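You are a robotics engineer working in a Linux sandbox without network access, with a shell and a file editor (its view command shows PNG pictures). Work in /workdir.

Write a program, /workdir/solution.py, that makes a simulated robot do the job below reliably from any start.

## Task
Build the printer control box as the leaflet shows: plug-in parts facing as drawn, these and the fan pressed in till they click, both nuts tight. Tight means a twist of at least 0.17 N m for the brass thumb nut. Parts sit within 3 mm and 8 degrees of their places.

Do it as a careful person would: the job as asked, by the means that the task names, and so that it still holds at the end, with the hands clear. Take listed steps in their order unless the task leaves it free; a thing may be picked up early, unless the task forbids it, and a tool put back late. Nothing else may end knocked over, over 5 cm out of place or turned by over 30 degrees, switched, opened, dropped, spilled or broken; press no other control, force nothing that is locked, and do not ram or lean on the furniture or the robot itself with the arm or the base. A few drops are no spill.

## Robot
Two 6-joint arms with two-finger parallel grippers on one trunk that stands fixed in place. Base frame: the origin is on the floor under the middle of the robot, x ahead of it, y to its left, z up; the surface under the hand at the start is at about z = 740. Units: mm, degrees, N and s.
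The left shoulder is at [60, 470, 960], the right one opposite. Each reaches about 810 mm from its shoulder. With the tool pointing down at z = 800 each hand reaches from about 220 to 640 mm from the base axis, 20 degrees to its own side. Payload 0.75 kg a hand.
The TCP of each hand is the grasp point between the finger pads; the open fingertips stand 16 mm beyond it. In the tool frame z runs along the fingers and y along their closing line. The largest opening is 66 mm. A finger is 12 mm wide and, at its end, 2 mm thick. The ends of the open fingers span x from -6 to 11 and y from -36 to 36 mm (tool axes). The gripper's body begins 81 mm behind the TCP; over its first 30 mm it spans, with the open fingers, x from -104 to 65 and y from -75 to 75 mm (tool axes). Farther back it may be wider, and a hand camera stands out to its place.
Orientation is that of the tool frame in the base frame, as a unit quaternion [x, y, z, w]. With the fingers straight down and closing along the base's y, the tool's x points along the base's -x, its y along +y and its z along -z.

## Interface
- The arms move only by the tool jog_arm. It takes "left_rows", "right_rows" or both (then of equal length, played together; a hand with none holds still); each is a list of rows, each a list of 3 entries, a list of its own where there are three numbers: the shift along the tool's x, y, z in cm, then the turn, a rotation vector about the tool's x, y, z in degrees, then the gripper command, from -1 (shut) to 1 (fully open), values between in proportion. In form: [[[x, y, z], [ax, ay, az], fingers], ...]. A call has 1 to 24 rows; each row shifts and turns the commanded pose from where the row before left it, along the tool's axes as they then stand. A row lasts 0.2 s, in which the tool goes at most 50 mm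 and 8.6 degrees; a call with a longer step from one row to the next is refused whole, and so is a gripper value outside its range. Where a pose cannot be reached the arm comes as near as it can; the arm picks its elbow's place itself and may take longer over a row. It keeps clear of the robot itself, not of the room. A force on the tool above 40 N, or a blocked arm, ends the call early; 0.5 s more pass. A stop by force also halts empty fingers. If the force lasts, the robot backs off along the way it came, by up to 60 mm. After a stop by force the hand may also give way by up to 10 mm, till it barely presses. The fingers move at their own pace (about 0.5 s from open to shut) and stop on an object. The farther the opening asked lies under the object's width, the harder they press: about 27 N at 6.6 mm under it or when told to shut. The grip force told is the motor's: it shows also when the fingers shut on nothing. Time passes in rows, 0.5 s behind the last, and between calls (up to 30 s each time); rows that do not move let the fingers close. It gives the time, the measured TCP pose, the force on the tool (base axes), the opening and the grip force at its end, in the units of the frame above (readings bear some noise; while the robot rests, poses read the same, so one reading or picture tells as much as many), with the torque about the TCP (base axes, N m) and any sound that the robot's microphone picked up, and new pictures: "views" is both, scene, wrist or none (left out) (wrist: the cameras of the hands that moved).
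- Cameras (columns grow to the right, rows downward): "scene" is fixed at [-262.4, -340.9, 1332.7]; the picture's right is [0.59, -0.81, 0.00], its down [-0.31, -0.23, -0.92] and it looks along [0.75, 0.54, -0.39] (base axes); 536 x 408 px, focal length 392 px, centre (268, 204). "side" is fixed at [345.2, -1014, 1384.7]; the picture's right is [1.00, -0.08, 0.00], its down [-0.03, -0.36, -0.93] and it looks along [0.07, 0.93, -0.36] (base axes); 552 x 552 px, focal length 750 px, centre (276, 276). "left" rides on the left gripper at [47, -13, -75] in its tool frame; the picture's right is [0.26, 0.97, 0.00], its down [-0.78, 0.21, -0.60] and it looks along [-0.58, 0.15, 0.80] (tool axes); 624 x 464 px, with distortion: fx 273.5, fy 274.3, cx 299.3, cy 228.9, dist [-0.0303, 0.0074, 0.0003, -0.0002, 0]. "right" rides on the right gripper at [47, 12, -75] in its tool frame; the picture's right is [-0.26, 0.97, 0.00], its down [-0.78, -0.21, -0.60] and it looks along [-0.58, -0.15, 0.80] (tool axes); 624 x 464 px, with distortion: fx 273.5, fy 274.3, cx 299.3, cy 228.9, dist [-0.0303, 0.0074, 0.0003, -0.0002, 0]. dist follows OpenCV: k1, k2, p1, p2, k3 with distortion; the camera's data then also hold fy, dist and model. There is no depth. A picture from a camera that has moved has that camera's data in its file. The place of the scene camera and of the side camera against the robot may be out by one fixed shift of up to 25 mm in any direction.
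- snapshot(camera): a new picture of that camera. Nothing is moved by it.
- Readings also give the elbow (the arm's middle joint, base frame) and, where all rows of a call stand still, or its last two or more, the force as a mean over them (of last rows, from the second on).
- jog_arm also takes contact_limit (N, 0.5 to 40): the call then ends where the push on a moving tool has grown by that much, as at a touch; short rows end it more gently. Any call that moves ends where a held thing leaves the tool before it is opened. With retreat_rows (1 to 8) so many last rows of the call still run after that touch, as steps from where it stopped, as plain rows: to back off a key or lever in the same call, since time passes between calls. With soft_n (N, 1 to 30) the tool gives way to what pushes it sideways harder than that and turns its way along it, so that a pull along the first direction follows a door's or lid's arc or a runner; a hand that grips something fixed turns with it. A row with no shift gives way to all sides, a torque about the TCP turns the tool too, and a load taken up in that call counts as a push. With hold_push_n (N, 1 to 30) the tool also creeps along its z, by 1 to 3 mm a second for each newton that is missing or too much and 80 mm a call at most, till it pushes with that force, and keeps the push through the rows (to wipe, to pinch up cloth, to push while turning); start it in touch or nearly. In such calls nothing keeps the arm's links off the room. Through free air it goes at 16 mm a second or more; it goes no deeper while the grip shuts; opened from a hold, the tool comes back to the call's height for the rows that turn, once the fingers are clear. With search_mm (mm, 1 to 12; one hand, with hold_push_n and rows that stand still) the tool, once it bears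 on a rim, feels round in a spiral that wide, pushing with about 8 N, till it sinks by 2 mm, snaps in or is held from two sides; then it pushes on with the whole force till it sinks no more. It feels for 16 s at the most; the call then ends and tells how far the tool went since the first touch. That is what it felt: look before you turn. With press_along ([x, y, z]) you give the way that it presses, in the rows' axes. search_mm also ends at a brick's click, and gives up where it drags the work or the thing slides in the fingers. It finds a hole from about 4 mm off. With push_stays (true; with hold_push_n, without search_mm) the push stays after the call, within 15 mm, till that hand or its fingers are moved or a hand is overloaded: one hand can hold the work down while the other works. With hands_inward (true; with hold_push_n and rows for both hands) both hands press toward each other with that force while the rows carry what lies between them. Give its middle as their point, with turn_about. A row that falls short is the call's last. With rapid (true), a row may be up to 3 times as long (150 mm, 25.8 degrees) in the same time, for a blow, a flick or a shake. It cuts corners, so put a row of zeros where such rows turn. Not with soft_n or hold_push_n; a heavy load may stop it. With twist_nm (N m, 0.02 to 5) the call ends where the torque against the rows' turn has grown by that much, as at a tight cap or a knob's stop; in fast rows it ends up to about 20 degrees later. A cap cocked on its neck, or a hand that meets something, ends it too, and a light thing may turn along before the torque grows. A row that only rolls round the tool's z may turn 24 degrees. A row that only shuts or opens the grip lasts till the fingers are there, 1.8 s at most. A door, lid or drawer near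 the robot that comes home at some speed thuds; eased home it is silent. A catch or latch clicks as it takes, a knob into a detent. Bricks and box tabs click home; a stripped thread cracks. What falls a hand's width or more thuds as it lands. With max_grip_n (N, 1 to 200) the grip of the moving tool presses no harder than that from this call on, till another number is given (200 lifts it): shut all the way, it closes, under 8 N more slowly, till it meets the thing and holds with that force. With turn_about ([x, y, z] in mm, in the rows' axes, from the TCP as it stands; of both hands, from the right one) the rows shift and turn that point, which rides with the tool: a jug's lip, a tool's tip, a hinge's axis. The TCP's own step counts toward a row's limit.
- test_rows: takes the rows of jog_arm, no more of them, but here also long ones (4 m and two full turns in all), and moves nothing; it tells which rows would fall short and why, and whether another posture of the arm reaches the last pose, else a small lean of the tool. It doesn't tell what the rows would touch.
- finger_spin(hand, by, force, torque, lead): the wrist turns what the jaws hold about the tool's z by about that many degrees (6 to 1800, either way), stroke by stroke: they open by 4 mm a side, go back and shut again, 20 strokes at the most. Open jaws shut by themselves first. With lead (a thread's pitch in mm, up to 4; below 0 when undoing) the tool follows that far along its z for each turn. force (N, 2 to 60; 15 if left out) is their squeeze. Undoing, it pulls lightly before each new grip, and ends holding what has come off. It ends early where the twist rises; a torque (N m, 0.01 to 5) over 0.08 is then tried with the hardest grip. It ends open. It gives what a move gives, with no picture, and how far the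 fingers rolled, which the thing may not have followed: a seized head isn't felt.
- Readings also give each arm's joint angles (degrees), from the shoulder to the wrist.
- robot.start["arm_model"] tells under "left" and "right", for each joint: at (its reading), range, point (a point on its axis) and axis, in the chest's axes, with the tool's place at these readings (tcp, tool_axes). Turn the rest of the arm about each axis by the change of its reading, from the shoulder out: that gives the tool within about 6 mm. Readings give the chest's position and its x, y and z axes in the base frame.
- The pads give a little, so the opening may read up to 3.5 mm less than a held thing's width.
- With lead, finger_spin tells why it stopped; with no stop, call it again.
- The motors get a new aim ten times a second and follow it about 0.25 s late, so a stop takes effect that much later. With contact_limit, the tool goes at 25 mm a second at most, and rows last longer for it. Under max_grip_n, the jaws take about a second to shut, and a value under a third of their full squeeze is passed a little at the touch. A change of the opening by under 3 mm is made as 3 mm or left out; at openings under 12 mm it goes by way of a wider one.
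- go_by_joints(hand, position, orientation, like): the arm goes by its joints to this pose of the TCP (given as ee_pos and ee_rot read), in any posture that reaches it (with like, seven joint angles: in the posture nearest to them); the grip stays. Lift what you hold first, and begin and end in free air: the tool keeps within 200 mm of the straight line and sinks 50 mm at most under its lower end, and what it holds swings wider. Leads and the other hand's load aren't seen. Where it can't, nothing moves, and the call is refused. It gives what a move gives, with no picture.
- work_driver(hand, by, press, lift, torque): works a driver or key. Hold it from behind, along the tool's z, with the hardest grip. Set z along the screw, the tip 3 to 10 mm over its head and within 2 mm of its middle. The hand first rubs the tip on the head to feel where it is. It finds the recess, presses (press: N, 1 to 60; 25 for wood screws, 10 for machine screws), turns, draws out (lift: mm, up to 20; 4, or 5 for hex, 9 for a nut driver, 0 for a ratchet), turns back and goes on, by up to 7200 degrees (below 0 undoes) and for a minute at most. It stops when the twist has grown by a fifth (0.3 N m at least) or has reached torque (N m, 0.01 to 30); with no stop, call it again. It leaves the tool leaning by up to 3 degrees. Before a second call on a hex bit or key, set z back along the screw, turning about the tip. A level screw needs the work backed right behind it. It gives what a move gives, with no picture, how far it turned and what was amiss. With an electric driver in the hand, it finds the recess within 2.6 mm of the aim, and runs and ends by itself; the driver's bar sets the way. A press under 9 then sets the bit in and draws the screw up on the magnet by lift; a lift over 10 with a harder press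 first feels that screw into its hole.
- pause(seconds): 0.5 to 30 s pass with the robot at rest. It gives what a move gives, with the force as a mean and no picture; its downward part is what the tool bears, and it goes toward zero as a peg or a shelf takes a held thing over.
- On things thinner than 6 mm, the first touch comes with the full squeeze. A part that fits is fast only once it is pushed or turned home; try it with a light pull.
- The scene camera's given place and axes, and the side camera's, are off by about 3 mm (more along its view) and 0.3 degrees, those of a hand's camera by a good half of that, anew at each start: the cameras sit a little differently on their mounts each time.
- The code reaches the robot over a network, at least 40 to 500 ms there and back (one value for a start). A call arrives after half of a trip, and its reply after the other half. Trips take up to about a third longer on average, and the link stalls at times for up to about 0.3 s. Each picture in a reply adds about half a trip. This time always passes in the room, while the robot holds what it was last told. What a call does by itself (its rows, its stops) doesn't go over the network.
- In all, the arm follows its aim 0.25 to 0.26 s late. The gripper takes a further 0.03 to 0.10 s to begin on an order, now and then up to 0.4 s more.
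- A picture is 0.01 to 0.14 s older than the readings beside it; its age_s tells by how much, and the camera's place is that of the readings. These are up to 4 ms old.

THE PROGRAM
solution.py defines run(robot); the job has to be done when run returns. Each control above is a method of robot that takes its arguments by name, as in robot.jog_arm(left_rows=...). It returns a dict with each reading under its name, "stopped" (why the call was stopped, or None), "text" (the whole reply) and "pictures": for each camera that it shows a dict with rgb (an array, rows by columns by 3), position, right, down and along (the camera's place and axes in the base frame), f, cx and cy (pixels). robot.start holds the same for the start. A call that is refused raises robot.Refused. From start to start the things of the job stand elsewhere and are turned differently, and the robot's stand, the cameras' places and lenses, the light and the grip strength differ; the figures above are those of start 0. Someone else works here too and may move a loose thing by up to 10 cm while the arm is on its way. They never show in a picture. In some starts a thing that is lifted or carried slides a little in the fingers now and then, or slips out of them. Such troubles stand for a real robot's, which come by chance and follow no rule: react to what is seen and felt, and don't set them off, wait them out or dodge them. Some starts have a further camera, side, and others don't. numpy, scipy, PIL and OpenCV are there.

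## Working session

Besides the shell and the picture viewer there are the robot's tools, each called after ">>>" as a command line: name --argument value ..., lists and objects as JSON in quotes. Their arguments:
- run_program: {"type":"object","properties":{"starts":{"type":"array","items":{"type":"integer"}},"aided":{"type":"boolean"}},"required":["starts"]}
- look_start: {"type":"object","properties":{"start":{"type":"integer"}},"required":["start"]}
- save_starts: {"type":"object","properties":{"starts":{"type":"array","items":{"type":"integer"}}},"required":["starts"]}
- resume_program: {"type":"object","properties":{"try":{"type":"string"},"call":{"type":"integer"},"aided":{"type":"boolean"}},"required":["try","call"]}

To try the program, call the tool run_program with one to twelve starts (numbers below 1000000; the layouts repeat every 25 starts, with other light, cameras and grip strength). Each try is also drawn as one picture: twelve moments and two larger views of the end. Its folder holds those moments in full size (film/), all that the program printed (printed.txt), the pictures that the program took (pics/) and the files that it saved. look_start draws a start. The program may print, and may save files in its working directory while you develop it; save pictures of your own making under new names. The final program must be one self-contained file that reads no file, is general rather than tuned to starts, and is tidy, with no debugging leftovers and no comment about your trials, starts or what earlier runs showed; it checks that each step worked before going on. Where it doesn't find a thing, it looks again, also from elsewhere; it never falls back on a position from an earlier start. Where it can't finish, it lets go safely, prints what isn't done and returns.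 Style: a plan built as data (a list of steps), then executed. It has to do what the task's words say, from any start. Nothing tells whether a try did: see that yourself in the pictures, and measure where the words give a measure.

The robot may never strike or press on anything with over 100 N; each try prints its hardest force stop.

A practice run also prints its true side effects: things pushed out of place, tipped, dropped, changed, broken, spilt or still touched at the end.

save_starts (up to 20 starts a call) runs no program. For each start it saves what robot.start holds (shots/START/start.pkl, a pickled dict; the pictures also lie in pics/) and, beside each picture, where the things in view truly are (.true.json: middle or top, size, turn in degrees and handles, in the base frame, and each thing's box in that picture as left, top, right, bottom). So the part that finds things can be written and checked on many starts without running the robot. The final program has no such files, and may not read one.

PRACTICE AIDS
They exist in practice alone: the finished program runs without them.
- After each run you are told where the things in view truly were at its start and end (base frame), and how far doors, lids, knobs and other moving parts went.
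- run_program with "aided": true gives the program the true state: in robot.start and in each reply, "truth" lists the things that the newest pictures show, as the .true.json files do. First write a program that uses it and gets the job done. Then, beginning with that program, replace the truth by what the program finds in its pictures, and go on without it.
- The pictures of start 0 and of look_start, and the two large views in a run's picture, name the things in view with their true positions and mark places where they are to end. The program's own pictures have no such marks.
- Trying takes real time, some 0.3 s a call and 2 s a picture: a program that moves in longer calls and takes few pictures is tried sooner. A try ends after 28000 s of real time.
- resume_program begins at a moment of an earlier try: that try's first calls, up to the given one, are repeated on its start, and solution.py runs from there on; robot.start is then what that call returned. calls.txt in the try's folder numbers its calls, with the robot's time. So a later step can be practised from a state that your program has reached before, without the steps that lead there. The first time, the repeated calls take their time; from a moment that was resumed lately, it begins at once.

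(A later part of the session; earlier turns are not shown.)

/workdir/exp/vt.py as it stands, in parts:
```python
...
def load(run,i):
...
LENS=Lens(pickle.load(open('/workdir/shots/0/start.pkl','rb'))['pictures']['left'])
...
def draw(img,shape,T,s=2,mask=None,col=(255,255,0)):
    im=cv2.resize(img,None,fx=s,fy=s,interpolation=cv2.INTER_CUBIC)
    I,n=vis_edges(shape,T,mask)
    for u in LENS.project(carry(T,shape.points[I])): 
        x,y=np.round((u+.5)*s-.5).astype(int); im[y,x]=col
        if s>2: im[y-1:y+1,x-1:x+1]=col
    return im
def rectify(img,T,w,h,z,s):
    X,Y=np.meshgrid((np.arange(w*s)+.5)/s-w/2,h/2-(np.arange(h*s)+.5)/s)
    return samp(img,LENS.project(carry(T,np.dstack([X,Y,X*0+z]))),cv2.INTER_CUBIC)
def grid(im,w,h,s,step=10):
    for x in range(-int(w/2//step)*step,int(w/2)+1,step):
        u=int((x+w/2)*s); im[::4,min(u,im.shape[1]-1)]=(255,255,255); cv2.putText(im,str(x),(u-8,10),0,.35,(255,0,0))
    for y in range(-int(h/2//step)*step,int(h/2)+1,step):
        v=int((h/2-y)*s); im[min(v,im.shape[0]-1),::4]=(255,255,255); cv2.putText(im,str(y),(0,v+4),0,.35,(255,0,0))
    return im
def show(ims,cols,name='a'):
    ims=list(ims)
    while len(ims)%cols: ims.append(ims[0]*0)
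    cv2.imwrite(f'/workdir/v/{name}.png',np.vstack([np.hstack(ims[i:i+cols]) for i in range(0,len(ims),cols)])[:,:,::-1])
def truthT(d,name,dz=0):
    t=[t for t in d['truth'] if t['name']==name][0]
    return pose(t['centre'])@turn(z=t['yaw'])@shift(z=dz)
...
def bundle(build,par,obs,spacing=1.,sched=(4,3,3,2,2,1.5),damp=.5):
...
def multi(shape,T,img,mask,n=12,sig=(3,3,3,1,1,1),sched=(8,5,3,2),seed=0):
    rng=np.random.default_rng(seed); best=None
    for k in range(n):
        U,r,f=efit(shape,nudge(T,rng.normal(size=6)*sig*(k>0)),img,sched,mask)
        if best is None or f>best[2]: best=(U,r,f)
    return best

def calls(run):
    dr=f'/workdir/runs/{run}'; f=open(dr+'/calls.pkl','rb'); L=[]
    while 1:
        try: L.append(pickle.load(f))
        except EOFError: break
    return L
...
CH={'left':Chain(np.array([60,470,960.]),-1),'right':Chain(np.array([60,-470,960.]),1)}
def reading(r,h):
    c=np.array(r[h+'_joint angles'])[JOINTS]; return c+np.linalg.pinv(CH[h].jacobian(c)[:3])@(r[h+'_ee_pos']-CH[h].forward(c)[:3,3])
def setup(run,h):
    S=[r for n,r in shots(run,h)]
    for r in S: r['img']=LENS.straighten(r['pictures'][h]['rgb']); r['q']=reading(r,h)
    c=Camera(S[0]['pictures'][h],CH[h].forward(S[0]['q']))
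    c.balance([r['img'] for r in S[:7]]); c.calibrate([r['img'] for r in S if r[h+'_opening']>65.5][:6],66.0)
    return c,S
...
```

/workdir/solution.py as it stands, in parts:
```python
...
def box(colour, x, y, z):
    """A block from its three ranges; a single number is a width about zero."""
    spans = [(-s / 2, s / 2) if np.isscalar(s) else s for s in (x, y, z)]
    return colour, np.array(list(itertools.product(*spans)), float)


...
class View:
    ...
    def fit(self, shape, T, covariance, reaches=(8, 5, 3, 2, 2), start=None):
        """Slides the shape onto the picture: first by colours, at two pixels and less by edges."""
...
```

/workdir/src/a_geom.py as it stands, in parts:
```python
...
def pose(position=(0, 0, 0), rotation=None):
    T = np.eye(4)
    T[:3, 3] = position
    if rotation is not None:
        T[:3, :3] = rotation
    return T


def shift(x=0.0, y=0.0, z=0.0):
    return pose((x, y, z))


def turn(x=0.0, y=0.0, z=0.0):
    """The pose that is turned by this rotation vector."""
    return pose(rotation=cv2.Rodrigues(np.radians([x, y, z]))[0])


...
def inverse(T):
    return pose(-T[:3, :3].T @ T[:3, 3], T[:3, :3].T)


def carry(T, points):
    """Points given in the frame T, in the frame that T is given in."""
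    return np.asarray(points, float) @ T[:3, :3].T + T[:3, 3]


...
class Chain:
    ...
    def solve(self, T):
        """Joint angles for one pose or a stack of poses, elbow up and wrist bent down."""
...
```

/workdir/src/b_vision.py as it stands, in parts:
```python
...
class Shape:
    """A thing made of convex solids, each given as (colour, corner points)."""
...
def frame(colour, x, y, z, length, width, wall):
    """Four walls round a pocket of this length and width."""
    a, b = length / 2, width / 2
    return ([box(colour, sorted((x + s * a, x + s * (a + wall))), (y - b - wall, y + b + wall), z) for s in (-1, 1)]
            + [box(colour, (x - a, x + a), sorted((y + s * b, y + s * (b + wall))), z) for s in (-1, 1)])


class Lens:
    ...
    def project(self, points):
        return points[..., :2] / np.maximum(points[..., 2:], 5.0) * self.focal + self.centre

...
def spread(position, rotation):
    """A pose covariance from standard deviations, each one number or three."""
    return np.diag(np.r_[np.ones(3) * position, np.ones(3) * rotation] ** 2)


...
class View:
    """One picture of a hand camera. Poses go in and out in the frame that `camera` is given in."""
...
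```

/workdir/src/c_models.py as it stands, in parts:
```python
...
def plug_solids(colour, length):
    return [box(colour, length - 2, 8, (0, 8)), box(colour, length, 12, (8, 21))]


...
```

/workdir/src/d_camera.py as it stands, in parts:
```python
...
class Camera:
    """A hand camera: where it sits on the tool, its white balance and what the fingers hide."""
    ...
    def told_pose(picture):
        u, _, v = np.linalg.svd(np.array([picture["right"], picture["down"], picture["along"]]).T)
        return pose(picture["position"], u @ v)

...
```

```bash
cd /workdir && cat exp/vt.py exp/e6.py exp/m6.py ld.py
```

```text
# offline tools
import pickle,glob,sys,time
np.set_printoptions(suppress=True,linewidth=200,precision=2)
def load(run,i):
    d=pickle.load(open(glob.glob(f'/workdir/runs/{run}*')[0]+f'/r{i:03d}.pkl','rb'))
    h=[k for k in d['pictures'] if k in('left','right')][0]; p=d['pictures'][h]
    d['h']=h; d['p']=p
    u,_,v=np.linalg.svd(np.array([p['right'],p['down'],p['along']]).T)
    d['C']=pose(p['position'],u@v); d['img']=LENS.straighten(p['rgb'])
    d['q']=np.array(d[h+'_joint angles'])[[0,1,3,4,5,6]]
    d['T']=pose(d[h+'_ee_pos'],Rotation.from_quat(d[h+'_ee_rot']).as_matrix())
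    return d
LENS=Lens(pickle.load(open('/workdir/shots/0/start.pkl','rb'))['pictures']['left'])
def samp(img,uv,mode=cv2.INTER_LINEAR):
    uv=uv.astype(np.float32); return cv2.remap(img,uv[...,0],uv[...,1],mode,borderMode=cv2.BORDER_REPLICATE)
def vis_edges(shape,T,mask=None):
    near,faces=LENS.render(shape,T)
    P=carry(T,shape.points); uv=LENS.project(P)
    N=shape.normals@T[:3,:3].T; fr=np.sum(N*carry(T,shape.anchors),1)<0
    ok=fr[shape.sides].any(1)&(uv>3).all(1)&(uv<[620,460]).all(1)
    t=LENS.project(P+0.1*shape.tangents@T[:3,:3].T)-uv; n=unit(t[:,::-1]*[1,-1])
    both=uv[:,None]+n[:,None]*np.array([-1.2,1.2])[:,None]
    nn=samp(near,both,cv2.INTER_NEAREST); ff=samp(faces,both,cv2.INTER_NEAREST)
    ok&=nn.min(1)<1/(P[:,2]-1.0)
    ok&=(ff[:,:,None]==shape.sides[:,None]).any((1,2))
    same=(ff>=0).all(1)&(shape.colours[ff[:,0]]==shape.colours[ff[:,1]])&(np.sum(shape.normals[ff[:,0]]*shape.normals[ff[:,1]],1)>.8)
    ok&=~same
    if mask is not None: ok&=samp(mask,uv[None],cv2.INTER_NEAREST)[0]==0
    return np.flatnonzero(ok),n[ok]
def seek(img,uv,n,reach):
    s=np.arange(-reach-1,reach+1.01,.5)
    pr=samp(img,uv[:,None]+n[:,None]*s[:,None])
    g=norm(pr[:,2:]-pr[:,:-2]); s=s[1:-1]
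    pk=(g[:,1:-1]>=g[:,2:])&(g[:,1:-1]>g[:,:-2])
    sc=pk*np.minimum(g[:,1:-1],30)*np.exp(-.5*(s[1:-1]/reach)**2)
    k=sc.argmax(1)+1; r=np.arange(len(k)); a,b,c=g[r,k-1],g[r,k],g[r,k+1]
    off=s[k]+.25*(a-c)/np.minimum(a-2*b+c,-1e-3)
    w=np.clip((b-3)/10,0,1)*(sc.max(1)>0)
    return uv+n*(off*(w>0))[:,None],w
def jac(P,n,c):
    g=n*LENS.focal/P[:,2:]; g=np.c_[g,-np.sum(g*P[:,:2],1)/P[:,2]]
    return np.c_[g,np.radians(np.cross(P-c,g))]
def efit(shape,T,img,sched=(12,8,5,3,2,2),mask=None):
    img=cv2.GaussianBlur(img.astype(np.float32),(0,0),.6)
    for reach in sched:
        I,n=vis_edges(shape,T,mask)
        if len(I)<10: return T,9,0
        tg,w=seek(img,LENS.project(carry(T,shape.points[I])),n,reach)
        for it in range(4):
            P=carry(T,shape.points[I]); r=np.sum((tg-LENS.project(P))*n,1); J=jac(P,n,T[:3,3])
            ww=w/(1+(r/(reach/(2+it)))**2)
            T=nudge(T,np.linalg.solve(J.T@(J*ww[:,None])+np.eye(6)*.05,J.T@(ww*r)))
    return T,np.median(np.abs(r[w>.3])),np.mean((np.abs(r)<.7)*w)
def draw(img,shape,T,s=2,mask=None,col=(255,255,0)):
    im=cv2.resize(img,None,fx=s,fy=s,interpolation=cv2.INTER_CUBIC)
    I,n=vis_edges(shape,T,mask)
    for u in LENS.project(carry(T,shape.points[I])): 
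        x,y=np.round((u+.5)*s-.5).astype(int); im[y,x]=col
        if s>2: im[y-1:y+1,x-1:x+1]=col
    return im
def rectify(img,T,w,h,z,s):
    X,Y=np.meshgrid((np.arange(w*s)+.5)/s-w/2,h/2-(np.arange(h*s)+.5)/s)
    return samp(img,LENS.project(carry(T,np.dstack([X,Y,X*0+z]))),cv2.INTER_CUBIC)
def grid(im,w,h,s,step=10):
    for x in range(-int(w/2//step)*step,int(w/2)+1,step):
        u=int((x+w/2)*s); im[::4,min(u,im.shape[1]-1)]=(255,255,255); cv2.putText(im,str(x),(u-8,10),0,.35,(255,0,0))
    for y in range(-int(h/2//step)*step,int(h/2)+1,step):
        v=int((h/2-y)*s); im[min(v,im.shape[0]-1),::4]=(255,255,255); cv2.putText(im,str(y),(0,v+4),0,.35,(255,0,0))
    return im
def show(ims,cols,name='a'):
    ims=list(ims)
    while len(ims)%cols: ims.append(ims[0]*0)
    cv2.imwrite(f'/workdir/v/{name}.png',np.vstack([np.hstack(ims[i:i+cols]) for i in range(0,len(ims),cols)])[:,:,::-1])
def truthT(d,name,dz=0):
    t=[t for t in d['truth'] if t['name']==name][0]
    return pose(t['centre'])@turn(z=t['yaw'])@shift(z=dz)
def fingermask(run,ids):
    m=np.max([load(run,i)['img'].max(2) for i in ids],0); v=np.median([load(run,i)['img'][:,:,0] for i in ids],0)
    return cv2.dilate((v<75).astype(np.uint8),np.ones((9,9),np.uint8))
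def corner_map(shape):
    allc=np.concatenate([c for _,c in shape.solids]); st=np.cumsum([0]+[len(c) for _,c in shape.solids])
    own=[]
    for k,(_,c) in enumerate(shape.solids): own+=[k]*len(np.unique(np.round(ConvexHull(c).equations,4)+0.0,axis=0))
    A=[];B=[];Tt=[]
    for p,(f,_) in zip(shape.points,shape.sides):
        ring=shape.faces[f]; nx=np.roll(ring,-1,0); e=norm(ring-p)+norm(nx-p)-norm(nx-ring); k=e.argmin(); c=shape.solids[own[f]][1]
        A.append(st[own[f]]+norm(c-ring[k]).argmin()); B.append(st[own[f]]+norm(c-nx[k]).argmin()); Tt.append(norm(p-ring[k])/norm(nx[k]-ring[k]))
    return np.array(A),np.array(B),np.array(Tt)[:,None]
def bundle(build,par,obs,spacing=1.,sched=(4,3,3,2,2,1.5),damp=.5):
    # obs: list of [img,T,mask]
    par=dict(par); names=list(par)
    for reach in sched:
        sh=Shape(build(**par),spacing); A,B,t=corner_map(sh)
        def pts(p): c=np.concatenate([c for _,c in build(**p)]); return c[A]*(1-t)+c[B]*t
        P0=pts(par); D=np.stack([(pts({**par,n:par[n]+.01})-P0)/.01 for n in names],-1)
        M=[]
        for o in obs:
            I,n=vis_edges(sh,o[1],o[2]); tg,w=seek(cv2.GaussianBlur(o[0].astype(np.float32),(0,0),.5),LENS.project(carry(o[1],P0[I])),n,reach); M.append((I,n,tg,w))
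        x=np.zeros(len(names))
        for it in range(4):
            N=len(names)+6*len(obs); H=np.eye(N)*.05; g=np.zeros(N); H[:len(x),:len(x)]+=np.eye(len(x))*damp; R=[]
            for k,(o,(I,n,tg,w)) in enumerate(zip(obs,M)):
                P=carry(o[1],P0[I]+D[I]@x); r=np.sum((tg-LENS.project(P))*n,1); J=jac(P,n,o[1][:3,3])
                J=np.c_[np.einsum('mi,mip->mp',J[:,:3]@o[1][:3,:3],D[I]),J]; ww=w/(1+(r/(reach/(2+it)))**2)
                ix=np.r_[np.arange(len(x)),len(x)+6*k+np.arange(6)]; H[np.ix_(ix,ix)]+=J.T@(J*ww[:,None]); g[ix]+=J.T@(ww*r); R.append(np.abs(r[w>.3]))
            s=np.linalg.solve(H,g); x+=s[:len(x)]
            for k,o in enumerate(obs): o[1]=nudge(o[1],s[len(x)+6*k:][:6])
        par={n:par[n]+v for n,v in zip(names,x)}
    sd=np.sqrt(np.diag(np.linalg.inv(H)))[:len(x)]
    print('res',np.round([np.median(r) for r in R],2)); print(' '.join(f'{n}={v:.2f}'+('?' if e>.3 else '') for (n,v),e in zip(par.items(),sd)))
    return par,Shape(build(**par),spacing)
def multi(shape,T,img,mask,n=12,sig=(3,3,3,1,1,1),sched=(8,5,3,2),seed=0):
    rng=np.random.default_rng(seed); best=None
    for k in range(n):
        U,r,f=efit(shape,nudge(T,rng.normal(size=6)*sig*(k>0)),img,sched,mask)
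        if best is None or f>best[2]: best=(U,r,f)
    return best

def calls(run):
    dr=f'/workdir/runs/{run}'; f=open(dr+'/calls.pkl','rb'); L=[]
    while 1:
        try: L.append(pickle.load(f))
        except EOFError: break
    return L
def shots(run,h):
    files=sorted(glob.glob(f'/workdir/runs/{run}/pics/*_{h}*.png')); k=0; last={}
    for n,(name,_,r,st) in enumerate(calls(run)):
        last={**last,**r}
        if h in r['pictures']:
            r['pictures'][h]['rgb']=cv2.imread(files[k])[:,:,::-1].copy() if n else pickle.load(open(f'/workdir/runs/{run}/start.pkl','rb'))['pictures'][h]['rgb']
            k+=1; yield n,last
CH={'left':Chain(np.array([60,470,960.]),-1),'right':Chain(np.array([60,-470,960.]),1)}
def reading(r,h):
    c=np.array(r[h+'_joint angles'])[JOINTS]; return c+np.linalg.pinv(CH[h].jacobian(c)[:3])@(r[h+'_ee_pos']-CH[h].forward(c)[:3,3])
def setup(run,h):
    S=[r for n,r in shots(run,h)]
    for r in S: r['img']=LENS.straighten(r['pictures'][h]['rgb']); r['q']=reading(r,h)
    c=Camera(S[0]['pictures'][h],CH[h].forward(S[0]['q']))
    c.balance([r['img'] for r in S[:7]]); c.calibrate([r['img'] for r in S if r[h+'_opening']>65.5][:6],66.0)
    return c,S
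KIND={'motor driver':'driver','radio module':'radio','red blade fuse':'red fuse','blue blade fuse':'blue fuse','green terminal plug':'green plug','orange terminal plug':'orange plug','brass thumb nut':'nut','case fan':'fan','main board':'main board','control case':'case','case hood':'hood','module board':'module board','hood board':'hood board'}
def mid(sh): return (sh.corners.min(0)+sh.corners.max(0))/2
def run(robot):
    A=pickle.load(open('/workdir/truth0.pkl','rb'))
    key=robot.start['truth'][0]['centre']
    TR={t['name']:np.array(t['centre']) for t in [v for v in A.values() if any(t['centre']==key for t in v)][0]}
    case=TR['control case'] if 'control case' in TR else TR['module board']+(30,-255,0)
    arms=[Arm(robot,h) for h in('left','right')]; D=turn(y=180)
    for a in arms:
        a.mount=inverse(a.tool)@Camera.told_pose(robot.start['pictures'][a.name])
        a.anchor(shift(z=5)@a.tool); a.follow([a.chain.solve(shift(300,-420*a.chain.sense,950)@D)])
    for a in arms:
        def shot(T): 
            q=a.chain.solve(T)
            if q[2]<28 or q[4]<15 or q[4]>122 or abs(q[5])>172 or q[1]>68: log('skip',q); return
            a.follow([q],rest=2); robot.snapshot(camera=a.name)
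        ys=(430,220) if a.name=='left' else (-270,-50)
        k=0
        for y,xs in zip(ys,((300,410,520),(500,400,290))):
            for x in xs:
                a.jaws=(66,30,0,0,0,0)[k]
                shot(shift(x,y,930)@turn(z=(0,35,-30,25,-35,0)[k])@turn(y=(12,8,0,0,8,12)[k])@D); k+=1
        c=np.r_[(case if a.name=='left' else TR['case hood'])[:2],750]; az=heading(c-a.chain.shoulder)
        for i,(lean,side,yaw,d) in enumerate([(-25,0,0,260),(-25,25,50,230),(-25,-25,100,230),(-45,0,160,230),(-20,0,60,200),(-25,35,-20,230),(-25,-35,-70,230),(-30,0,-150,230),(-45,0,0,230)]):
            a.jaws=66
            shot(pose(c)@turn(z=az)@turn(y=lean)@turn(x=side)@turn(z=yaw)@D@pose(-carry(a.mount,unit(np.array([0,-.45,1]))*d)))
        a.follow([a.chain.solve(shift(z=60)@a.tool)])
        if a.name=='right':
            for yaw in(0,70): shot(shift(400,-10,930)@turn(z=55)@turn(y=-12)@turn(z=yaw-30)@D)
        a.follow([a.chain.solve(shift(300,-420*a.chain.sense,950)@D)])
exec(open('/workdir/ld.py').read())
from scipy.optimize import least_squares
B=pickle.load(open('/workdir/bigfits.pkl','rb'))
def torques(ch,q):
    F=ch.frames(q); t=np.zeros(6)
    for k,p,m in((1,(20,0,190),.8),(2,(0,0,150),.75),(4,(0,0,40),.12),(5,(-15,0,105),.6)):
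        P=carry(F[k],p)
        for j in range(k+1):
            ax=F[j][:3,1] if j in(1,2,4) else ch.sense*F[j][:3,2]; t[j]+=np.cross(P-F[j][:3,3],(0,0,-9.81*m))@ax/1000
    return t
def model(ch,q,x,kind):
    q2=q+x[:6]
    if 's' in kind: q2=q2+x[6:12]*torques(ch,q)
    if 'b' in kind: q2=q2+x[12:18]*np.tanh(torques(ch,q)/.03)
    T=ch.forward(q2)
    if 't' in kind: T=T@turn(*x[18:21])
    if 'p' in kind: T=T@pose(x[21:24])
    if 'g' in kind: T=ch.forward(q2+x[24:30]*(q-[30,30,90,0,60,0])/100)
    return T
SD=np.r_[[2]*6,[.1,.1,.2,1,1,3],[.5]*6,[1]*3,[2]*3,[1]*6]
def solve(s,h,kind):
    O=[o for o in B[s,h] if o[4].edges>{'case':.55,'hood':.75,'main board':.6}[o[1]] and not(s==9 and o[1]=='hood')]
    names=sorted({o[1] for o in O}); T0={o[1]:o[2] for o in O}; tilt={o[1]:o[5] for o in O}
    def errs(x):
        E=[]
        for i,k,_,q,f,_ in O:
            g=f.moved(model(CH[h],q,x,kind)); n=names.index(k); E.append((gap(nudge(T0[k],x[30+6*n:36+6*n]),g.T),g.covariance))
        return E
    W=[np.linalg.cholesky(np.linalg.inv(c*4+spread(.5,.2))).T for e,c in errs(np.zeros(48))]
    def res(x): return np.r_[np.concatenate([w@e for w,(e,c) in zip(W,errs(x))]),x[:30]/SD,np.concatenate([x[30+6*n:36+6*n]/([.5,.5,.5,.1,.1,.5] if tilt[k]==0 else 5) for n,k in enumerate(names)])]
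    x=np.zeros(30+6*len(names)); use=[i for i in range(len(x)) if i<6 or i>=30 or 'ssssssbbbbbbtttpppgggggg'[i-6] in kind]
    for it in range(3):
        r=res(x); J=np.array([(res(x+np.eye(len(x))[i]*1e-3)-r)/1e-3 for i in use]).T; w=np.ones(len(r))
        for k in range(8): d=-np.linalg.solve(J.T@(J*w[:,None]),J.T@(w*r)); e=(r+J@d)[:6*len(O)].reshape(-1,6); w[:6*len(O)]=np.repeat(1/(1+(e**2).mean(1)/3),6)
        x[use]+=d
    E=np.array([e for e,c in errs(x)]); return x,E,O
if __name__=='__main__':
  for kind in('','s','b','t','p','g','sb'):
    R=[solve(s,h,kind) for s,h in list(B)[:8]]; E=np.concatenate([r[1] for r in R]); X=np.array([r[0][:30] for r in R])
    print(kind,'pos',np.percentile(norm(E[:,:3]),[50,90]),'rot',np.percentile(norm(E[:,3:]),[50,90])); u=X.std(0)>1e-3; print('   mean',X.mean(0)[u],'\n   sd  ',X.std(0)[u])
    if kind=='':
        for x,E,O in R[:3]:
            print(x[:6]); [print(o[0],o[1][:4],o[3].round(0),e.round(1),round(o[4].edges,2),np.sqrt(np.diag(o[4].covariance)).round(1)) for e,o in zip(E,O)]
import glob
for _f in sorted(glob.glob('/workdir/src/*.py')): exec(compile(open(_f).read(),_f,'exec'))
exec(open('/workdir/exp/vt.py').read())
```

```bash
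cd /workdir && python3 -c "
import pickle
t=pickle.load(open('truth0.pkl','rb'))
for x in t[0]: print(x)
print()
for s in range(12):
    print(s, '; '.join(f\"{x['name'][:9]} {[round(v) for v in x.get('centre',x.get('top',[]))]} y{round(x.get('yaw',0))} t{round(x.get('tilt',0))}\" for x in t[s] if not any(k in x['name'] for k in ('rag','leaflet'))))
"; ls runs; ls runs/008_start0
```

```text
{'name': 'main board', 'centre': [474.0, 407.0, 767.0], 'size': [140.0, 100.0, 22.0], 'yaw': -100.0, 'tilt': 0, 'foot_top_z': [756.0, 778.0]}
{'name': 'case hood', 'centre': [473.0, -165.0, 769.0], 'size': [190.0, 115.0, 42.0], 'yaw': -109.0, 'tilt': 0, 'foot_top_z': [748.0, 790.0]}
{'name': 'motor driver', 'centre': [432.0, 511.0, 756.0], 'size': [15.0, 21.0, 21.0], 'yaw': -63.0, 'tilt': 94, 'foot_top_z': [747.0, 764.0]}
{'name': 'motor driver', 'centre': [377.0, 510.0, 756.0], 'size': [15.0, 21.0, 21.0], 'yaw': -111.0, 'tilt': 97, 'foot_top_z': [747.0, 765.0]}
{'name': 'motor driver', 'centre': [323.0, 507.0, 750.0], 'size': [15.0, 21.0, 21.0], 'yaw': -168.0, 'tilt': 180, 'foot_top_z': [740.0, 761.0]}
{'name': 'motor driver', 'centre': [431.0, 299.0, 756.0], 'size': [15.0, 21.0, 21.0], 'yaw': -3.0, 'tilt': 94, 'foot_top_z': [747.0, 764.0]}
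{'name': 'red blade fuse', 'centre': [394.0, 324.0, 751.0], 'size': [5.0, 19.0, 19.0], 'yaw': -92.0, 'tilt': 90, 'foot_top_z': [748.0, 753.0]}
{'name': 'blue blade fuse', 'centre': [324.0, 449.0, 743.0], 'size': [5.0, 19.0, 19.0], 'yaw': -165.0, 'tilt': 90, 'foot_top_z': [740.0, 745.0]}
{'name': 'green terminal plug', 'centre': [481.0, 25.0, 754.0], 'size': [21.0, 12.0, 21.0], 'yaw': 69.0, 'tilt': 90, 'foot_top_z': [748.0, 760.0]}
{'name': 'orange terminal plug', 'centre': [450.0, 2.0, 754.0], 'size': [12.0, 12.0, 21.0], 'yaw': -110.0, 'tilt': 90, 'foot_top_z': [748.0, 760.0]}
{'name': 'radio module', 'centre': [357.0, 324.0, 762.0], 'size': [21.0, 6.0, 28.0], 'yaw': -100.0, 'tilt': 0, 'foot_top_z': [748.0, 776.0]}
{'name': 'case fan', 'centre': [362.0, -82.0, 758.0], 'size': [40.0, 40.0, 20.0], 'yaw': -95.0, 'tilt': 0, 'foot_top_z': [748.0, 768.0]}
{'name': 'brass thumb nut', 'centre': [357.0, -137.0, 755.0], 'size': [24.0, 24.0, 14.0], 'yaw': -95.0, 'tilt': 0, 'foot_top_z': [748.0, 762.0]}
{'name': 'brass thumb nut', 'centre': [352.0, -183.0, 755.0], 'size': [24.0, 24.0, 14.0], 'yaw': -95.0, 'tilt': 0, 'foot_top_z': [748.0, 762.0]}
{'name': 'hood board', 'centre': [428.0, -85.0, 747.0], 'size': [250.0, 200.0, 14.0], 'yaw': -95.0, 'tilt': 0, 'foot_top_z': [740.0, 754.0]}
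{'name': 'control case', 'centre': [458.0, 160.0, 769.0], 'size': [190.0, 115.0, 58.0], 'yaw': -90.0, 'tilt': 0, 'foot_top_z': [740.0, 798.0]}
{'name': 'module board', 'centre': [435.0, 414.0, 748.0], 'size': [250.0, 200.0, 16.0], 'yaw': -100.0, 'tilt': 0, 'foot_top_z': [740.0, 756.0]}

0 main boar [474, 407, 767] y-100 t0; case hood [473, -165, 769] y-109 t0; motor dri [432, 511, 756] y-63 t94; motor dri [377, 510, 756] y-111 t97; motor dri [323, 507, 750] y-168 t180; motor dri [431, 299, 756] y-3 t94; red blade [394, 324, 751] y-92 t90; blue blad [324, 449, 743] y-165 t90; green ter [481, 25, 754] y69 t90; orange te [450, 2, 754] y-110 t90; radio mod [357, 324, 762] y-100 t0; case fan [362, -82, 758] y-95 t0; brass thu [357, -137, 755] y-95 t0; brass thu [352, -183, 755] y-95 t0; hood boar [428, -85, 747] y-95 t0; control c [458, 160, 769] y-90 t0; module bo [435, 414, 748] y-100 t0
1 main boar [548, 258, 766] y-95 t6; case hood [528, -155, 769] y-85 t0; motor dri [507, 378, 756] y-113 t94; motor dri [369, 386, 751] y-178 t111; motor dri [385, 327, 756] y-135 t94; motor dri [364, 218, 750] y-163 t94; red blade [462, 246, 751] y-147 t90; green ter [423, -99, 758] y-89 t0; orange te [480, -283, 754] y79 t90; radio mod [417, 213, 762] y-90 t0; case fan [425, -197, 758] y-89 t0; brass thu [425, -252, 755] y-89 t0; brass thu [527, -280, 755] y3 t0; module bo [478, 315, 748] y-90 t0; control c [508, 60, 769] y-90 t0; hood boar [491, -193, 747] y-89 t0; blue blad [453, 419, 751] y-146 t90; yellow t- [779, 576, 775] y0 t0; blue shor [789, -472, 772] y0 t0
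2 main boar [575, 394, 766] y-140 t6; case hood [588, -201, 769] y-97 t0; motor dri [527, 232, 756] y4 t94; motor dri [578, 235, 756] y-123 t94; motor dri [437, 184, 748] y-115 t94; motor dri [428, 301, 756] y115 t94; red blade [584, 200, 747] y-73 t117; blue blad [420, 227, 751] y-143 t90; green ter [421, -249, 746] y79 t90; orange te [471, -73, 754] y-177 t90; radio mod [456, 225, 762] y-87 t0; case fan [487, -191, 758] y-97 t0; brass thu [480, -246, 755] y-97 t0; brass thu [474, -291, 755] y-97 t0; module bo [512, 330, 748] y-87 t0; control c [558, 60, 769] y-90 t0; hood boar [553, -197, 747] y-97 t0; yellow t- [829, 576, 775] y0 t0
3 main boar [574, 355, 767] y91 t6; case hood [564, -195, 769] y-90 t0; motor dri [413, 379, 750] y158 t94; motor dri [496, 360, 756] y167 t94; motor dri [497, 181, 751] y161 t79; motor dri [581, 252, 756] y-21 t94; red blade [516, 257, 751] y-48 t90; blue blad [484, 396, 751] y172 t90; green ter [430, -74, 754] y15 t90; orange te [484, -144, 754] y150 t90; radio mod [467, 213, 762] y-90 t0; case fan [418, -291, 755] y94 t17; brass thu [596, -61, 749] y-87 t15; brass thu [429, -141, 755] y-142 t0; hood boar [528, -195, 747] y-90 t0; module bo [528, 315, 748] y-90 t0; yellow t- [829, 576, 775] y0 t0; control c [558, 60, 769] y-90 t0
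4 main boar [490, 388, 767] y-81 t0; case hood [474, -156, 769] y-98 t0; motor dri [345, 436, 756] y127 t94; motor dri [365, 323, 756] y-157 t96; motor dri [386, 406, 758] y-81 t0; motor dri [329, 373, 749] y168 t123; red blade [353, 266, 743] y-86 t90; blue blad [419, 350, 751] y108 t90; green ter [397, -10, 750] y-138 t93; orange te [327, -102, 746] y175 t90; radio mod [406, 272, 762] y-81 t0; case fan [357, -152, 758] y-104 t0; brass thu [365, -199, 755] y-98 t0; brass thu [366, -89, 755] y-110 t4; hood boar [439, -151, 747] y-98 t0; control c [458, 110, 769] y-90 t0; module bo [451, 382, 748] y-81 t0; yellow t- [729, 627, 775] y0 t0; blue shor [739, -422, 772] y0 t0
5 main boar [598, 312, 767] y-84 t0; case hood [564, -195, 769] y-90 t0; motor dri [413, 317, 749] y-121 t123; motor dri [558, 418, 756] y-44 t94; motor dri [422, 177, 748] y-89 t66; motor dri [430, 419, 756] y37 t94; red blade [502, 411, 751] y-62 t90; blue blad [449, 292, 751] y15 t90; green ter [432, -94, 754] y147 t90; orange te [475, -71, 754] y91 t90; radio mod [467, 213, 762] y-90 t0; case fan [422, -155, 756] y-97 t19; brass thu [421, -237, 751] y-81 t49; brass thu [462, -299, 755] y-90 t0; module bo [528, 315, 748] y-90 t0; control c [558, 60, 769] y-90 t0; hood boar [528, -195, 747] y-90 t0; yellow t- [829, 576, 775] y0 t0
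6 main boar [589, 350, 767] y-97 t0; case hood [564, -145, 769] y-90 t0; motor dri [550, 241, 751] y-96 t99; motor dri [448, 342, 756] y-177 t95; motor dri [451, 253, 756] y-124 t94; motor dri [496, 459, 756] y-11 t94; red blade [509, 316, 751] y12 t90; blue blad [504, 369, 751] y2 t90; green ter [438, -9, 746] y0 t90; orange te [433, -53, 754] y-144 t90; radio mod [481, 271, 762] y-87 t0; case fan [462, -148, 758] y-90 t0; brass thu [415, -211, 752] y-86 t90; brass thu [462, -249, 755] y-90 t0; module bo [537, 375, 748] y-87 t0; control c [558, 110, 769] y-90 t0; hood boar [528, -145, 747] y-90 t0; blue shor [839, -422, 772] y0 t0
7 main boar [523, 305, 767] y-92 t0; case hood [535, -189, 769] y-87 t0; motor dri [427, 408, 758] y-92 t0; motor dri [387, 300, 756] y-160 t96; motor dri [373, 343, 749] y175 t56; motor dri [450, 359, 756] y-4 t94; red blade [467, 217, 751] y73 t90; blue blad [390, 225, 751] y71 t90; green ter [419, -70, 754] y166 t90; orange te [372, -86, 746] y91 t90; radio mod [418, 208, 762] y-92 t0; case fan [390, -194, 756] y59 t14; brass thu [436, -252, 755] y-87 t0; brass thu [438, -298, 755] y-87 t0; module bo [483, 307, 748] y-92 t0; hood boar [499, -191, 747] y-87 t0; yellow t- [779, 576, 775] y0 t0; control c [508, 60, 769] y-90 t0
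8 main boar [539, 322, 767] y-95 t0; case hood [537, -198, 769] y-91 t0; motor dri [407, 355, 756] y60 t94; motor dri [456, 335, 756] y-5 t99; motor dri [453, 182, 748] y55 t94; motor dri [409, 406, 756] y-113 t94; red blade [475, 403, 751] y-30 t90; blue blad [397, 313, 751] y175 t115; green ter [451, -128, 754] y-58 t90; orange te [446, -295, 754] y43 t90; radio mod [431, 229, 762] y-95 t0; case fan [408, -204, 758] y2 t0; brass thu [408, -263, 755] y57 t0; brass thu [372, -135, 747] y-151 t0; module bo [499, 326, 748] y-95 t0; control c [508, 60, 769] y-90 t0; hood boar [501, -197, 747] y-91 t0; yellow t- [779, 577, 775] y0 t0; blue shor [789, -472, 772] y0 t0
9 main boar [535, 442, 764] y116 t6; case hood [514, -145, 769] y-90 t0; motor dri [489, 228, 748] y-133 t66; motor dri [385, 278, 756] y139 t94; motor dri [444, 329, 756] y170 t94; motor dri [395, 465, 756] y-11 t94; red blade [443, 263, 751] y46 t90; blue blad [486, 274, 751] y58 t90; green ter [437, -56, 754] y-86 t90; orange te [399, -188, 754] y134 t90; radio mod [417, 263, 762] y-90 t0; case fan [367, -134, 755] y-16 t14; brass thu [459, -11, 750] y-72 t40; brass thu [412, -249, 755] y-90 t0; module bo [478, 365, 748] y-90 t0; hood boar [478, -145, 747] y-90 t0; control c [508, 110, 769] y-90 t0; yellow t- [779, 627, 775] y0 t0
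10 main boar [482, 299, 767] y-89 t0; case hood [492, -205, 769] y-90 t0; motor dri [381, 398, 758] y-89 t0; motor dri [388, 250, 756] y-49 t95; motor dri [482, 200, 756] y-91 t94; motor dri [448, 419, 756] y-44 t94; red blade [351, 225, 751] y3 t90; blue blad [443, 196, 751] y67 t90; green ter [413, -62, 746] y-4 t90; orange te [341, -129, 746] y160 t90; radio mod [382, 197, 762] y-89 t0; case fan [390, -207, 758] y-90 t0; brass thu [390, -262, 755] y-90 t0; brass thu [437, -327, 755] y32 t0; module bo [442, 299, 748] y-89 t0; control c [458, 60, 769] y-90 t0; hood boar [456, -204, 747] y-90 t0; yellow t- [729, 576, 775] y0 t0
11 main boar [570, 319, 767] y-89 t0; case hood [589, -260, 769] y114 t4; motor dri [468, 416, 758] y-89 t0; motor dri [421, 343, 752] y168 t96; motor dri [429, 299, 756] y63 t94; motor dri [484, 260, 756] y58 t98; red blade [442, 264, 751] y14 t90; blue blad [556, 417, 751] y-37 t90; green ter [423, -273, 750] y157 t76; orange te [442, -72, 750] y-14 t115; radio mod [471, 215, 762] y-89 t0; case fan [455, -207, 758] y-80 t0; brass thu [464, -261, 755] y-80 t0; brass thu [491, -92, 755] y180 t0; module bo [530, 318, 748] y-89 t0; hood boar [519, -193, 747] y-80 t0; control c [558, 60, 769] y-90 t0; yellow t- [829, 576, 775] y0 t0; blue shor [839, -472, 772] y0 t0
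002_start0
003_start0
004_start0
005_start1
005_start6
006_start1
006_start6
007_start1
007_start2
008_start0
008_start1
008_start10
008_start11
008_start2
008_start3
008_start4
008_start5
008_start6
008_start7
008_start8
008_start9
calls.pkl
calls.txt
film
film.png
log.txt
pics
printed.txt
solution.py
start.pkl
```

View /workdir/start0/pics/000_side.png

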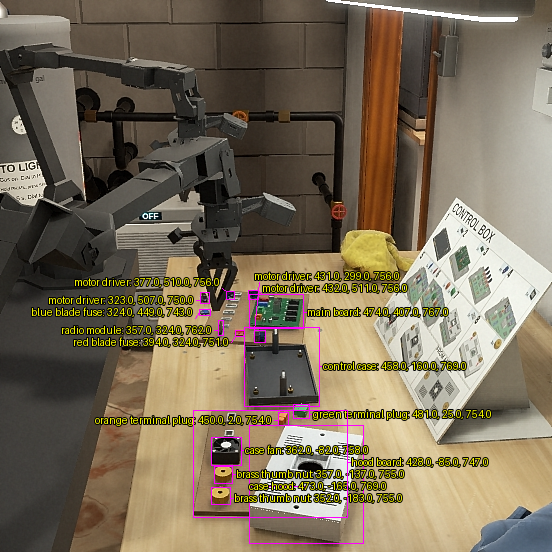

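```bash
cd /workdir && export OMP_NUM_THREADS=1 OPENBLAS_NUM_THREADS=1 && cat > /tmp/a.py <<'E'
exec(open('/workdir/ld.py').read())
L=calls('008_start3')
np.set_printoptions(precision=3)
st=pickle.load(open('/workdir/runs/008_start3/start.pkl','rb'))
print(st['arm_model']['left']['range'],st['arm_model']['right']['range'])
print({k:v for k,v in st['pictures']['left'].items() if k!='rgb'})
# slack statistics
D={}
for s in range(12):
    L=calls(f'008_start{s}'); prev={}
    for name,k,r,stt in L:
        for h in CH:
            if h+'_ee_pos' in r:
                q=reading(r,h)
                if name=='jog_arm' and h+'_rows' in k and len(k[h+'_rows'])<24 and not r['stopped']:
                    D.setdefault(h,[]).append(np.r_[q-prev[h],stt[h][0]-q,q])
                prev[h]=q
for h in D:
    A=np.array(D[h])
    for j in range(6): print(h,j,[ (A[m,6+j].mean().round(2),A[m,6+j].std().round(2)) for m in (A[:,j]<-3,A[:,j]>3)])
c,S=setup('008_start3','left')
for r in S[1:6]:
    T=Camera.told_pose(r['pictures']['left'])@inverse(c.told_mount); print(CH['left'].solve(T)-r['q'])
show([cv2.resize(r['img'],None,fx=.7,fy=.7) for r in (S[0],S[1])],2)
E
python3 /tmp/a.py
```

```text
[[-175.0, 175.0], [-104.0, 70.0], [0.0, 0.0], [2.0, 178.0], [-175.0, 175.0], [-105.0, 126.0], [-175.0, 175.0]] [[-175.0, 175.0], [-104.0, 70.0], [0.0, 0.0], [2.0, 178.0], [-175.0, 175.0], [-105.0, 126.0], [-175.0, 175.0]]
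{'position': array([ 300.4,  219.5, 1068.4]), 'right': array([-0.255,  0.967,  0.007]), 'down': array([0.781, 0.202, 0.591]), 'along': array([ 0.57 ,  0.156, -0.807]), 'f': 273.5, 'cx': 299.3, 'cy': 228.9, 'fy': 274.3, 'dist': array([-0.03 ,  0.007,  0.   , -0.   ,  0.   ]), 'model': 'radial', 'age_s': 0.095}
left 0 [(np.float64(-0.21), np.float64(0.18)), (np.float64(0.12), np.float64(0.12))]
left 1 [(np.float64(-2.21), np.float64(0.41)), (np.float64(-0.22), np.float64(0.25))]
left 2 [(np.float64(-0.73), np.float64(0.36)), (np.float64(0.22), np.float64(0.24))]
left 3 [(np.float64(-0.19), np.float64(0.34)), (np.float64(0.29), np.float64(0.19))]
left 4 [(np.float64(-0.36), np.float64(0.25)), (np.float64(0.24), np.float64(0.28))]
left 5 [(np.float64(-0.21), np.float64(0.28)), (np.float64(0.27), np.float64(0.21))]
right 0 [(np.float64(-0.16), np.float64(0.18)), (np.float64(0.2), np.float64(0.14))]
right 1 [(np.float64(-2.1), np.float64(0.46)), (np.float64(-0.24), np.float64(0.29))]
right 2 [(np.float64(-0.85), np.float64(0.45)), (np.float64(0.24), np.float64(0.3))]
right 3 [(np.float64(-0.18), np.float64(0.24)), (np.float64(0.26), np.float64(0.21))]
right 4 [(np.float64(-0.28), np.float64(0.26)), (np.float64(0.25), np.float64(0.31))]
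right 5 [(np.float64(-0.13), np.float64(0.23)), (np.float64(0.18), np.float64(0.27))]
[ 0.014  0.004  0.001  0.001 -0.062 -0.042]
[-0.015 -0.04  -0.    -0.03   0.018 -0.004]
[-0.007 -0.003 -0.035  0.06  -0.124  0.029]
[ 0.02  -0.029 -0.002 -0.029  0.01  -0.019]
[ 0.059 -0.077  0.039  0.003 -0.055  0.083]
```

View /workdir/v/a.png

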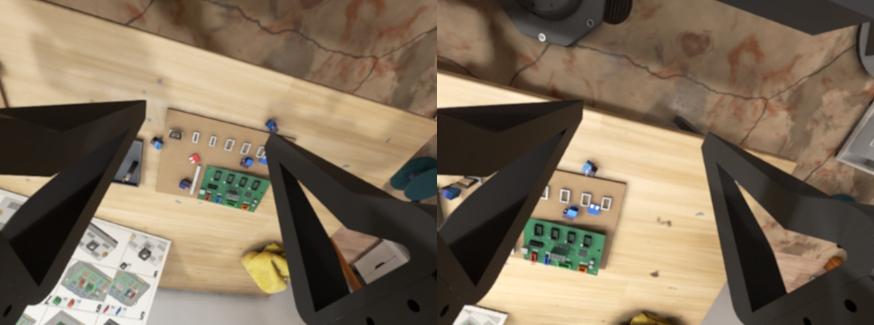

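```bash
cd /workdir && export OMP_NUM_THREADS=1 OPENBLAS_NUM_THREADS=1 && cat crops.py && python3 crops.py 8 70 2 006_start6:6,7,8,9,10,11,12,13,14,15 006_start1:6,7,8,9,10,11,12,13,14,15 005_start6:31,32,33,34
```

```text
import sys,cv2,pickle,glob,numpy as np
a=sys.argv; cols=int(a[1]); W=int(a[2]); s=float(a[3]); ims=[]
for spec in a[4:]:
    run,ids=spec.split(':'); run=glob.glob(f'runs/{run}*')[0]
    L=[]
    for x in ids.split(','):
        x=x.split('-'); L+=list(range(int(x[0]),int(x[-1])+1))
    for i in L:
        d=pickle.load(open(f'{run}/r{i:03d}.pkl','rb'))
        p=[v for k,v in d['pictures'].items() if k in('left','right')][0]
        best=(1e9,300,105)
        for t in d['truth']:
            if t['name']==d['tag']:
                v=np.array(t['centre'])-p['position']; z=v@p['along']; u,w=p['cx']+p['f']*(v@p['right'])/z,p['cy']+p['f']*(v@p['down'])/z
                best=min(best,(np.hypot(u-300,w-105),u,w))
        im=cv2.getRectSubPix(p['rgb'][:,:,::-1].copy(),(W,W),(int(best[1])+.5,int(best[2])+.5))
        im=cv2.resize(cv2.rotate(im,cv2.ROTATE_180),None,fx=s,fy=s,interpolation=cv2.INTER_CUBIC)
        cv2.putText(im,str(i),(5,20),0,.6,(0,0,255),2); ims.append(im)
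while len(ims)%cols: ims.append(ims[0]*0)
cv2.imwrite('v/a.png',np.vstack([np.hstack(ims[i:i+cols]) for i in range(0,len(ims),cols)]))
```

View /workdir/v/a.png

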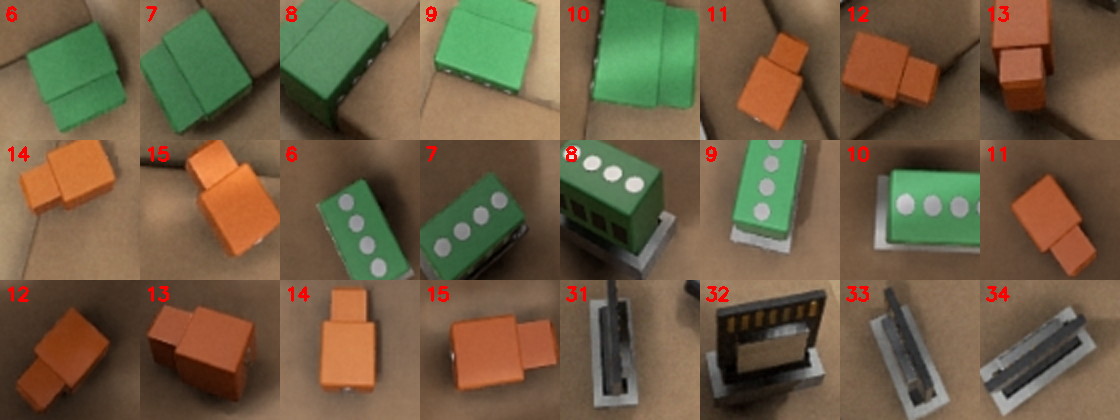

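```bash
cd /workdir && export OMP_NUM_THREADS=1 OPENBLAS_NUM_THREADS=1 && cat > /tmp/a.py <<'E'
exec(open('/workdir/ld.py').read())
def build(fl,fw,fh,L,t,H,sw,sd,s0,s1): return [box("black", fl, fw, (0, fh)), box("black", L, t, (fh, H)), box("grey", sw, (-sd, -t/2), (s0, s1))]+frame('grey',0,0,(0,6),19.5,6,2)
par=dict(fl=18,fw=4.4,fh=8,L=21,t=1.8,H=28,sw=14,sd=3.5,s0=11,s1=21)
obs=[]
for run,ids in(('005_start6',range(31,35)),('005_start1',range(27,31))):
    for i in ids:
        d=load(run,i); T=inverse(d['C'])@truthT(d,'radio module',-14)
        T,r,f=multi(Shape(build(**par)),T,d['img'],None,40,(4,4,3,2,2,2)); print(i,round(f,2),end=' ')
        if f>.4: obs.append([d['img'],T,None])
p,sh=bundle(build,par,obs)
ims=[]
for im,T,_ in obs[:6]:
    u=LENS.project(carry(T,(0,0,14)))*2; ims.append(cv2.getRectSubPix(draw(im,sh,T),(180,180),tuple(map(float,u))))
d=load('006_start1',8); T=inverse(d['C'])@truthT(d,'green terminal plug',-10.5)
T,r,f=multi(Shape(plug_solids('green',21)+frame('grey',0,0,(0,6),20.5,9.5,2)),T,d['img'],None,60,(6,6,3,2,2,2)); print(f)
ims.append(rectify(d['img'],T@shift(0,-6,15)@turn(x=90),30,30,0,6)); ims.append(rectify(d['img'],T,30,30,21,6))
for im in ims[-2:]: grid(im,30,30,6,5)
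show(ims,4)
E
python3 /tmp/a.py
```

```text
31 0.66 32 0.74 33 0.78 34 0.75 27 0.85 28 0.72 29 0.71 30 0.56 res [0.23 0.23 0.3  0.26 0.18 0.24 0.25 0.29]
fl=18.91 fw=5.81 fh=10.27 L=20.49 t=1.71 H=31.16? sw=13.56 sd=3.47 s0=11.70? s1=24.31?
0.6761033
```

View /workdir/v/a.png

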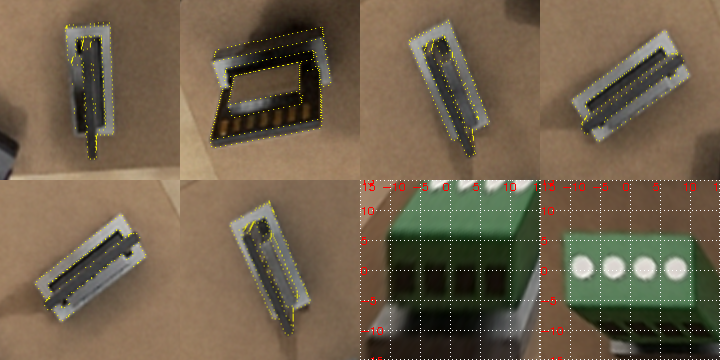

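```bash
cd /workdir && export OMP_NUM_THREADS=1 OPENBLAS_NUM_THREADS=1 && cat > /tmp/a.py <<'E'
exec(open('/workdir/ld.py').read())
def build(fh,L,t,sw,sd,s0,s1,nl,nw,nh,wall): return [box("black", 18, 4.4, (0, fh)), box("black", L, t, (fh, 28)), box("grey", sw, (-sd, -t/2), (s0, s1))]+frame('grey',0,0,(0,nh),nl,nw,wall)
par=dict(fh=8,L=21,t=1.6,sw=14,sd=3.5,s0=10,s1=21,nl=19.5,nw=6,nh=5,wall=2)
obs=[]
for run,ids in(('005_start6',range(31,35)),('005_start1',range(27,31))):
    for i in ids:
        d=load(run,i); T=inverse(d['C'])@truthT(d,'radio module',-14)
        T,r,f=multi(Shape(build(**par)),T,d['img'],None,40,(4,4,3,2,2,2)); print(i,round(f,2),end=' ')
        if f>.4: obs.append([d['img'],T,None])
p,sh=bundle(build,par,obs,sched=(4,3,3,2,2,2,2,1.5,1.5))
ims=[]
for im,T,_ in (obs[1],obs[5]): ims.append(grid(rectify(im,T@shift(0,-2,15)@turn(x=90),36,36,0,6),36,36,6,5))
for col,nm,L0,sets in (('green','green terminal plug',21,(('006_start6',range(6,11)),)),('orange','orange terminal plug',12,(('006_start6',range(11,16)),('006_start1',range(11,16))))):
    def build(fl,fw,fh,L,W): return [box(col,fl,fw,(0,fh)),box(col,L,W,(fh,21))]
    par=dict(fl=L0-2,fw=8,fh=8,L=L0,W=12); obs=[]; sh=Shape(build(**par))
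    for run,ids in sets:
        for i in ids:
            d=load(run,i); c=[t for t in d['truth'] if t['name']==nm][0]['centre']; v=View(LENS,d['img'],d['C'],np.zeros((464,624),bool))
            F=[v.fit(sh,pose(c)@turn(z=y)@turn(x=90)@turn(z=r)@shift(z=-10.5),spread(5,(4,4,20)),(14,8,5,3,2,2)) for y in range(0,360,30) for r in ((0,90) if L0==12 else (0,))]
            f=max(F,key=lambda f:f.edges); print(round(f.edges,2),end=' ')
            if f.edges>.6: obs.append([d['img'],inverse(d['C'])@f.T,None])
    bundle(build,par,obs)
show(ims,2)
E
python3 /tmp/a.py
```

```text
31 0.69 32 0.79 33 0.74 34 0.75 27 0.77 28 0.72 29 0.73 30 0.48 res [0.32 0.25 0.29 0.21 0.16 0.32 0.24 0.26]
fh=8.30 L=18.35 t=1.54 sw=12.25 sd=2.96 s0=10.14 s1=21.46 nl=17.30 nw=5.15 nh=5.16 wall=1.92
0.99 0.83 0.74 0.98 0.83 res [0.12 0.15 0.15 0.19 0.25]
fl=19.46 fw=7.53? fh=7.87 L=20.97 W=12.75?
0.96 0.88 0.79 0.86 0.82 1.0 0.77 0.8 0.96 0.8 res [0.11 0.17 0.27 0.2  0.15 0.14 0.17 0.14 0.13 0.26]
fl=10.68 fw=8.48 fh=7.60 L=12.53 W=12.07
```

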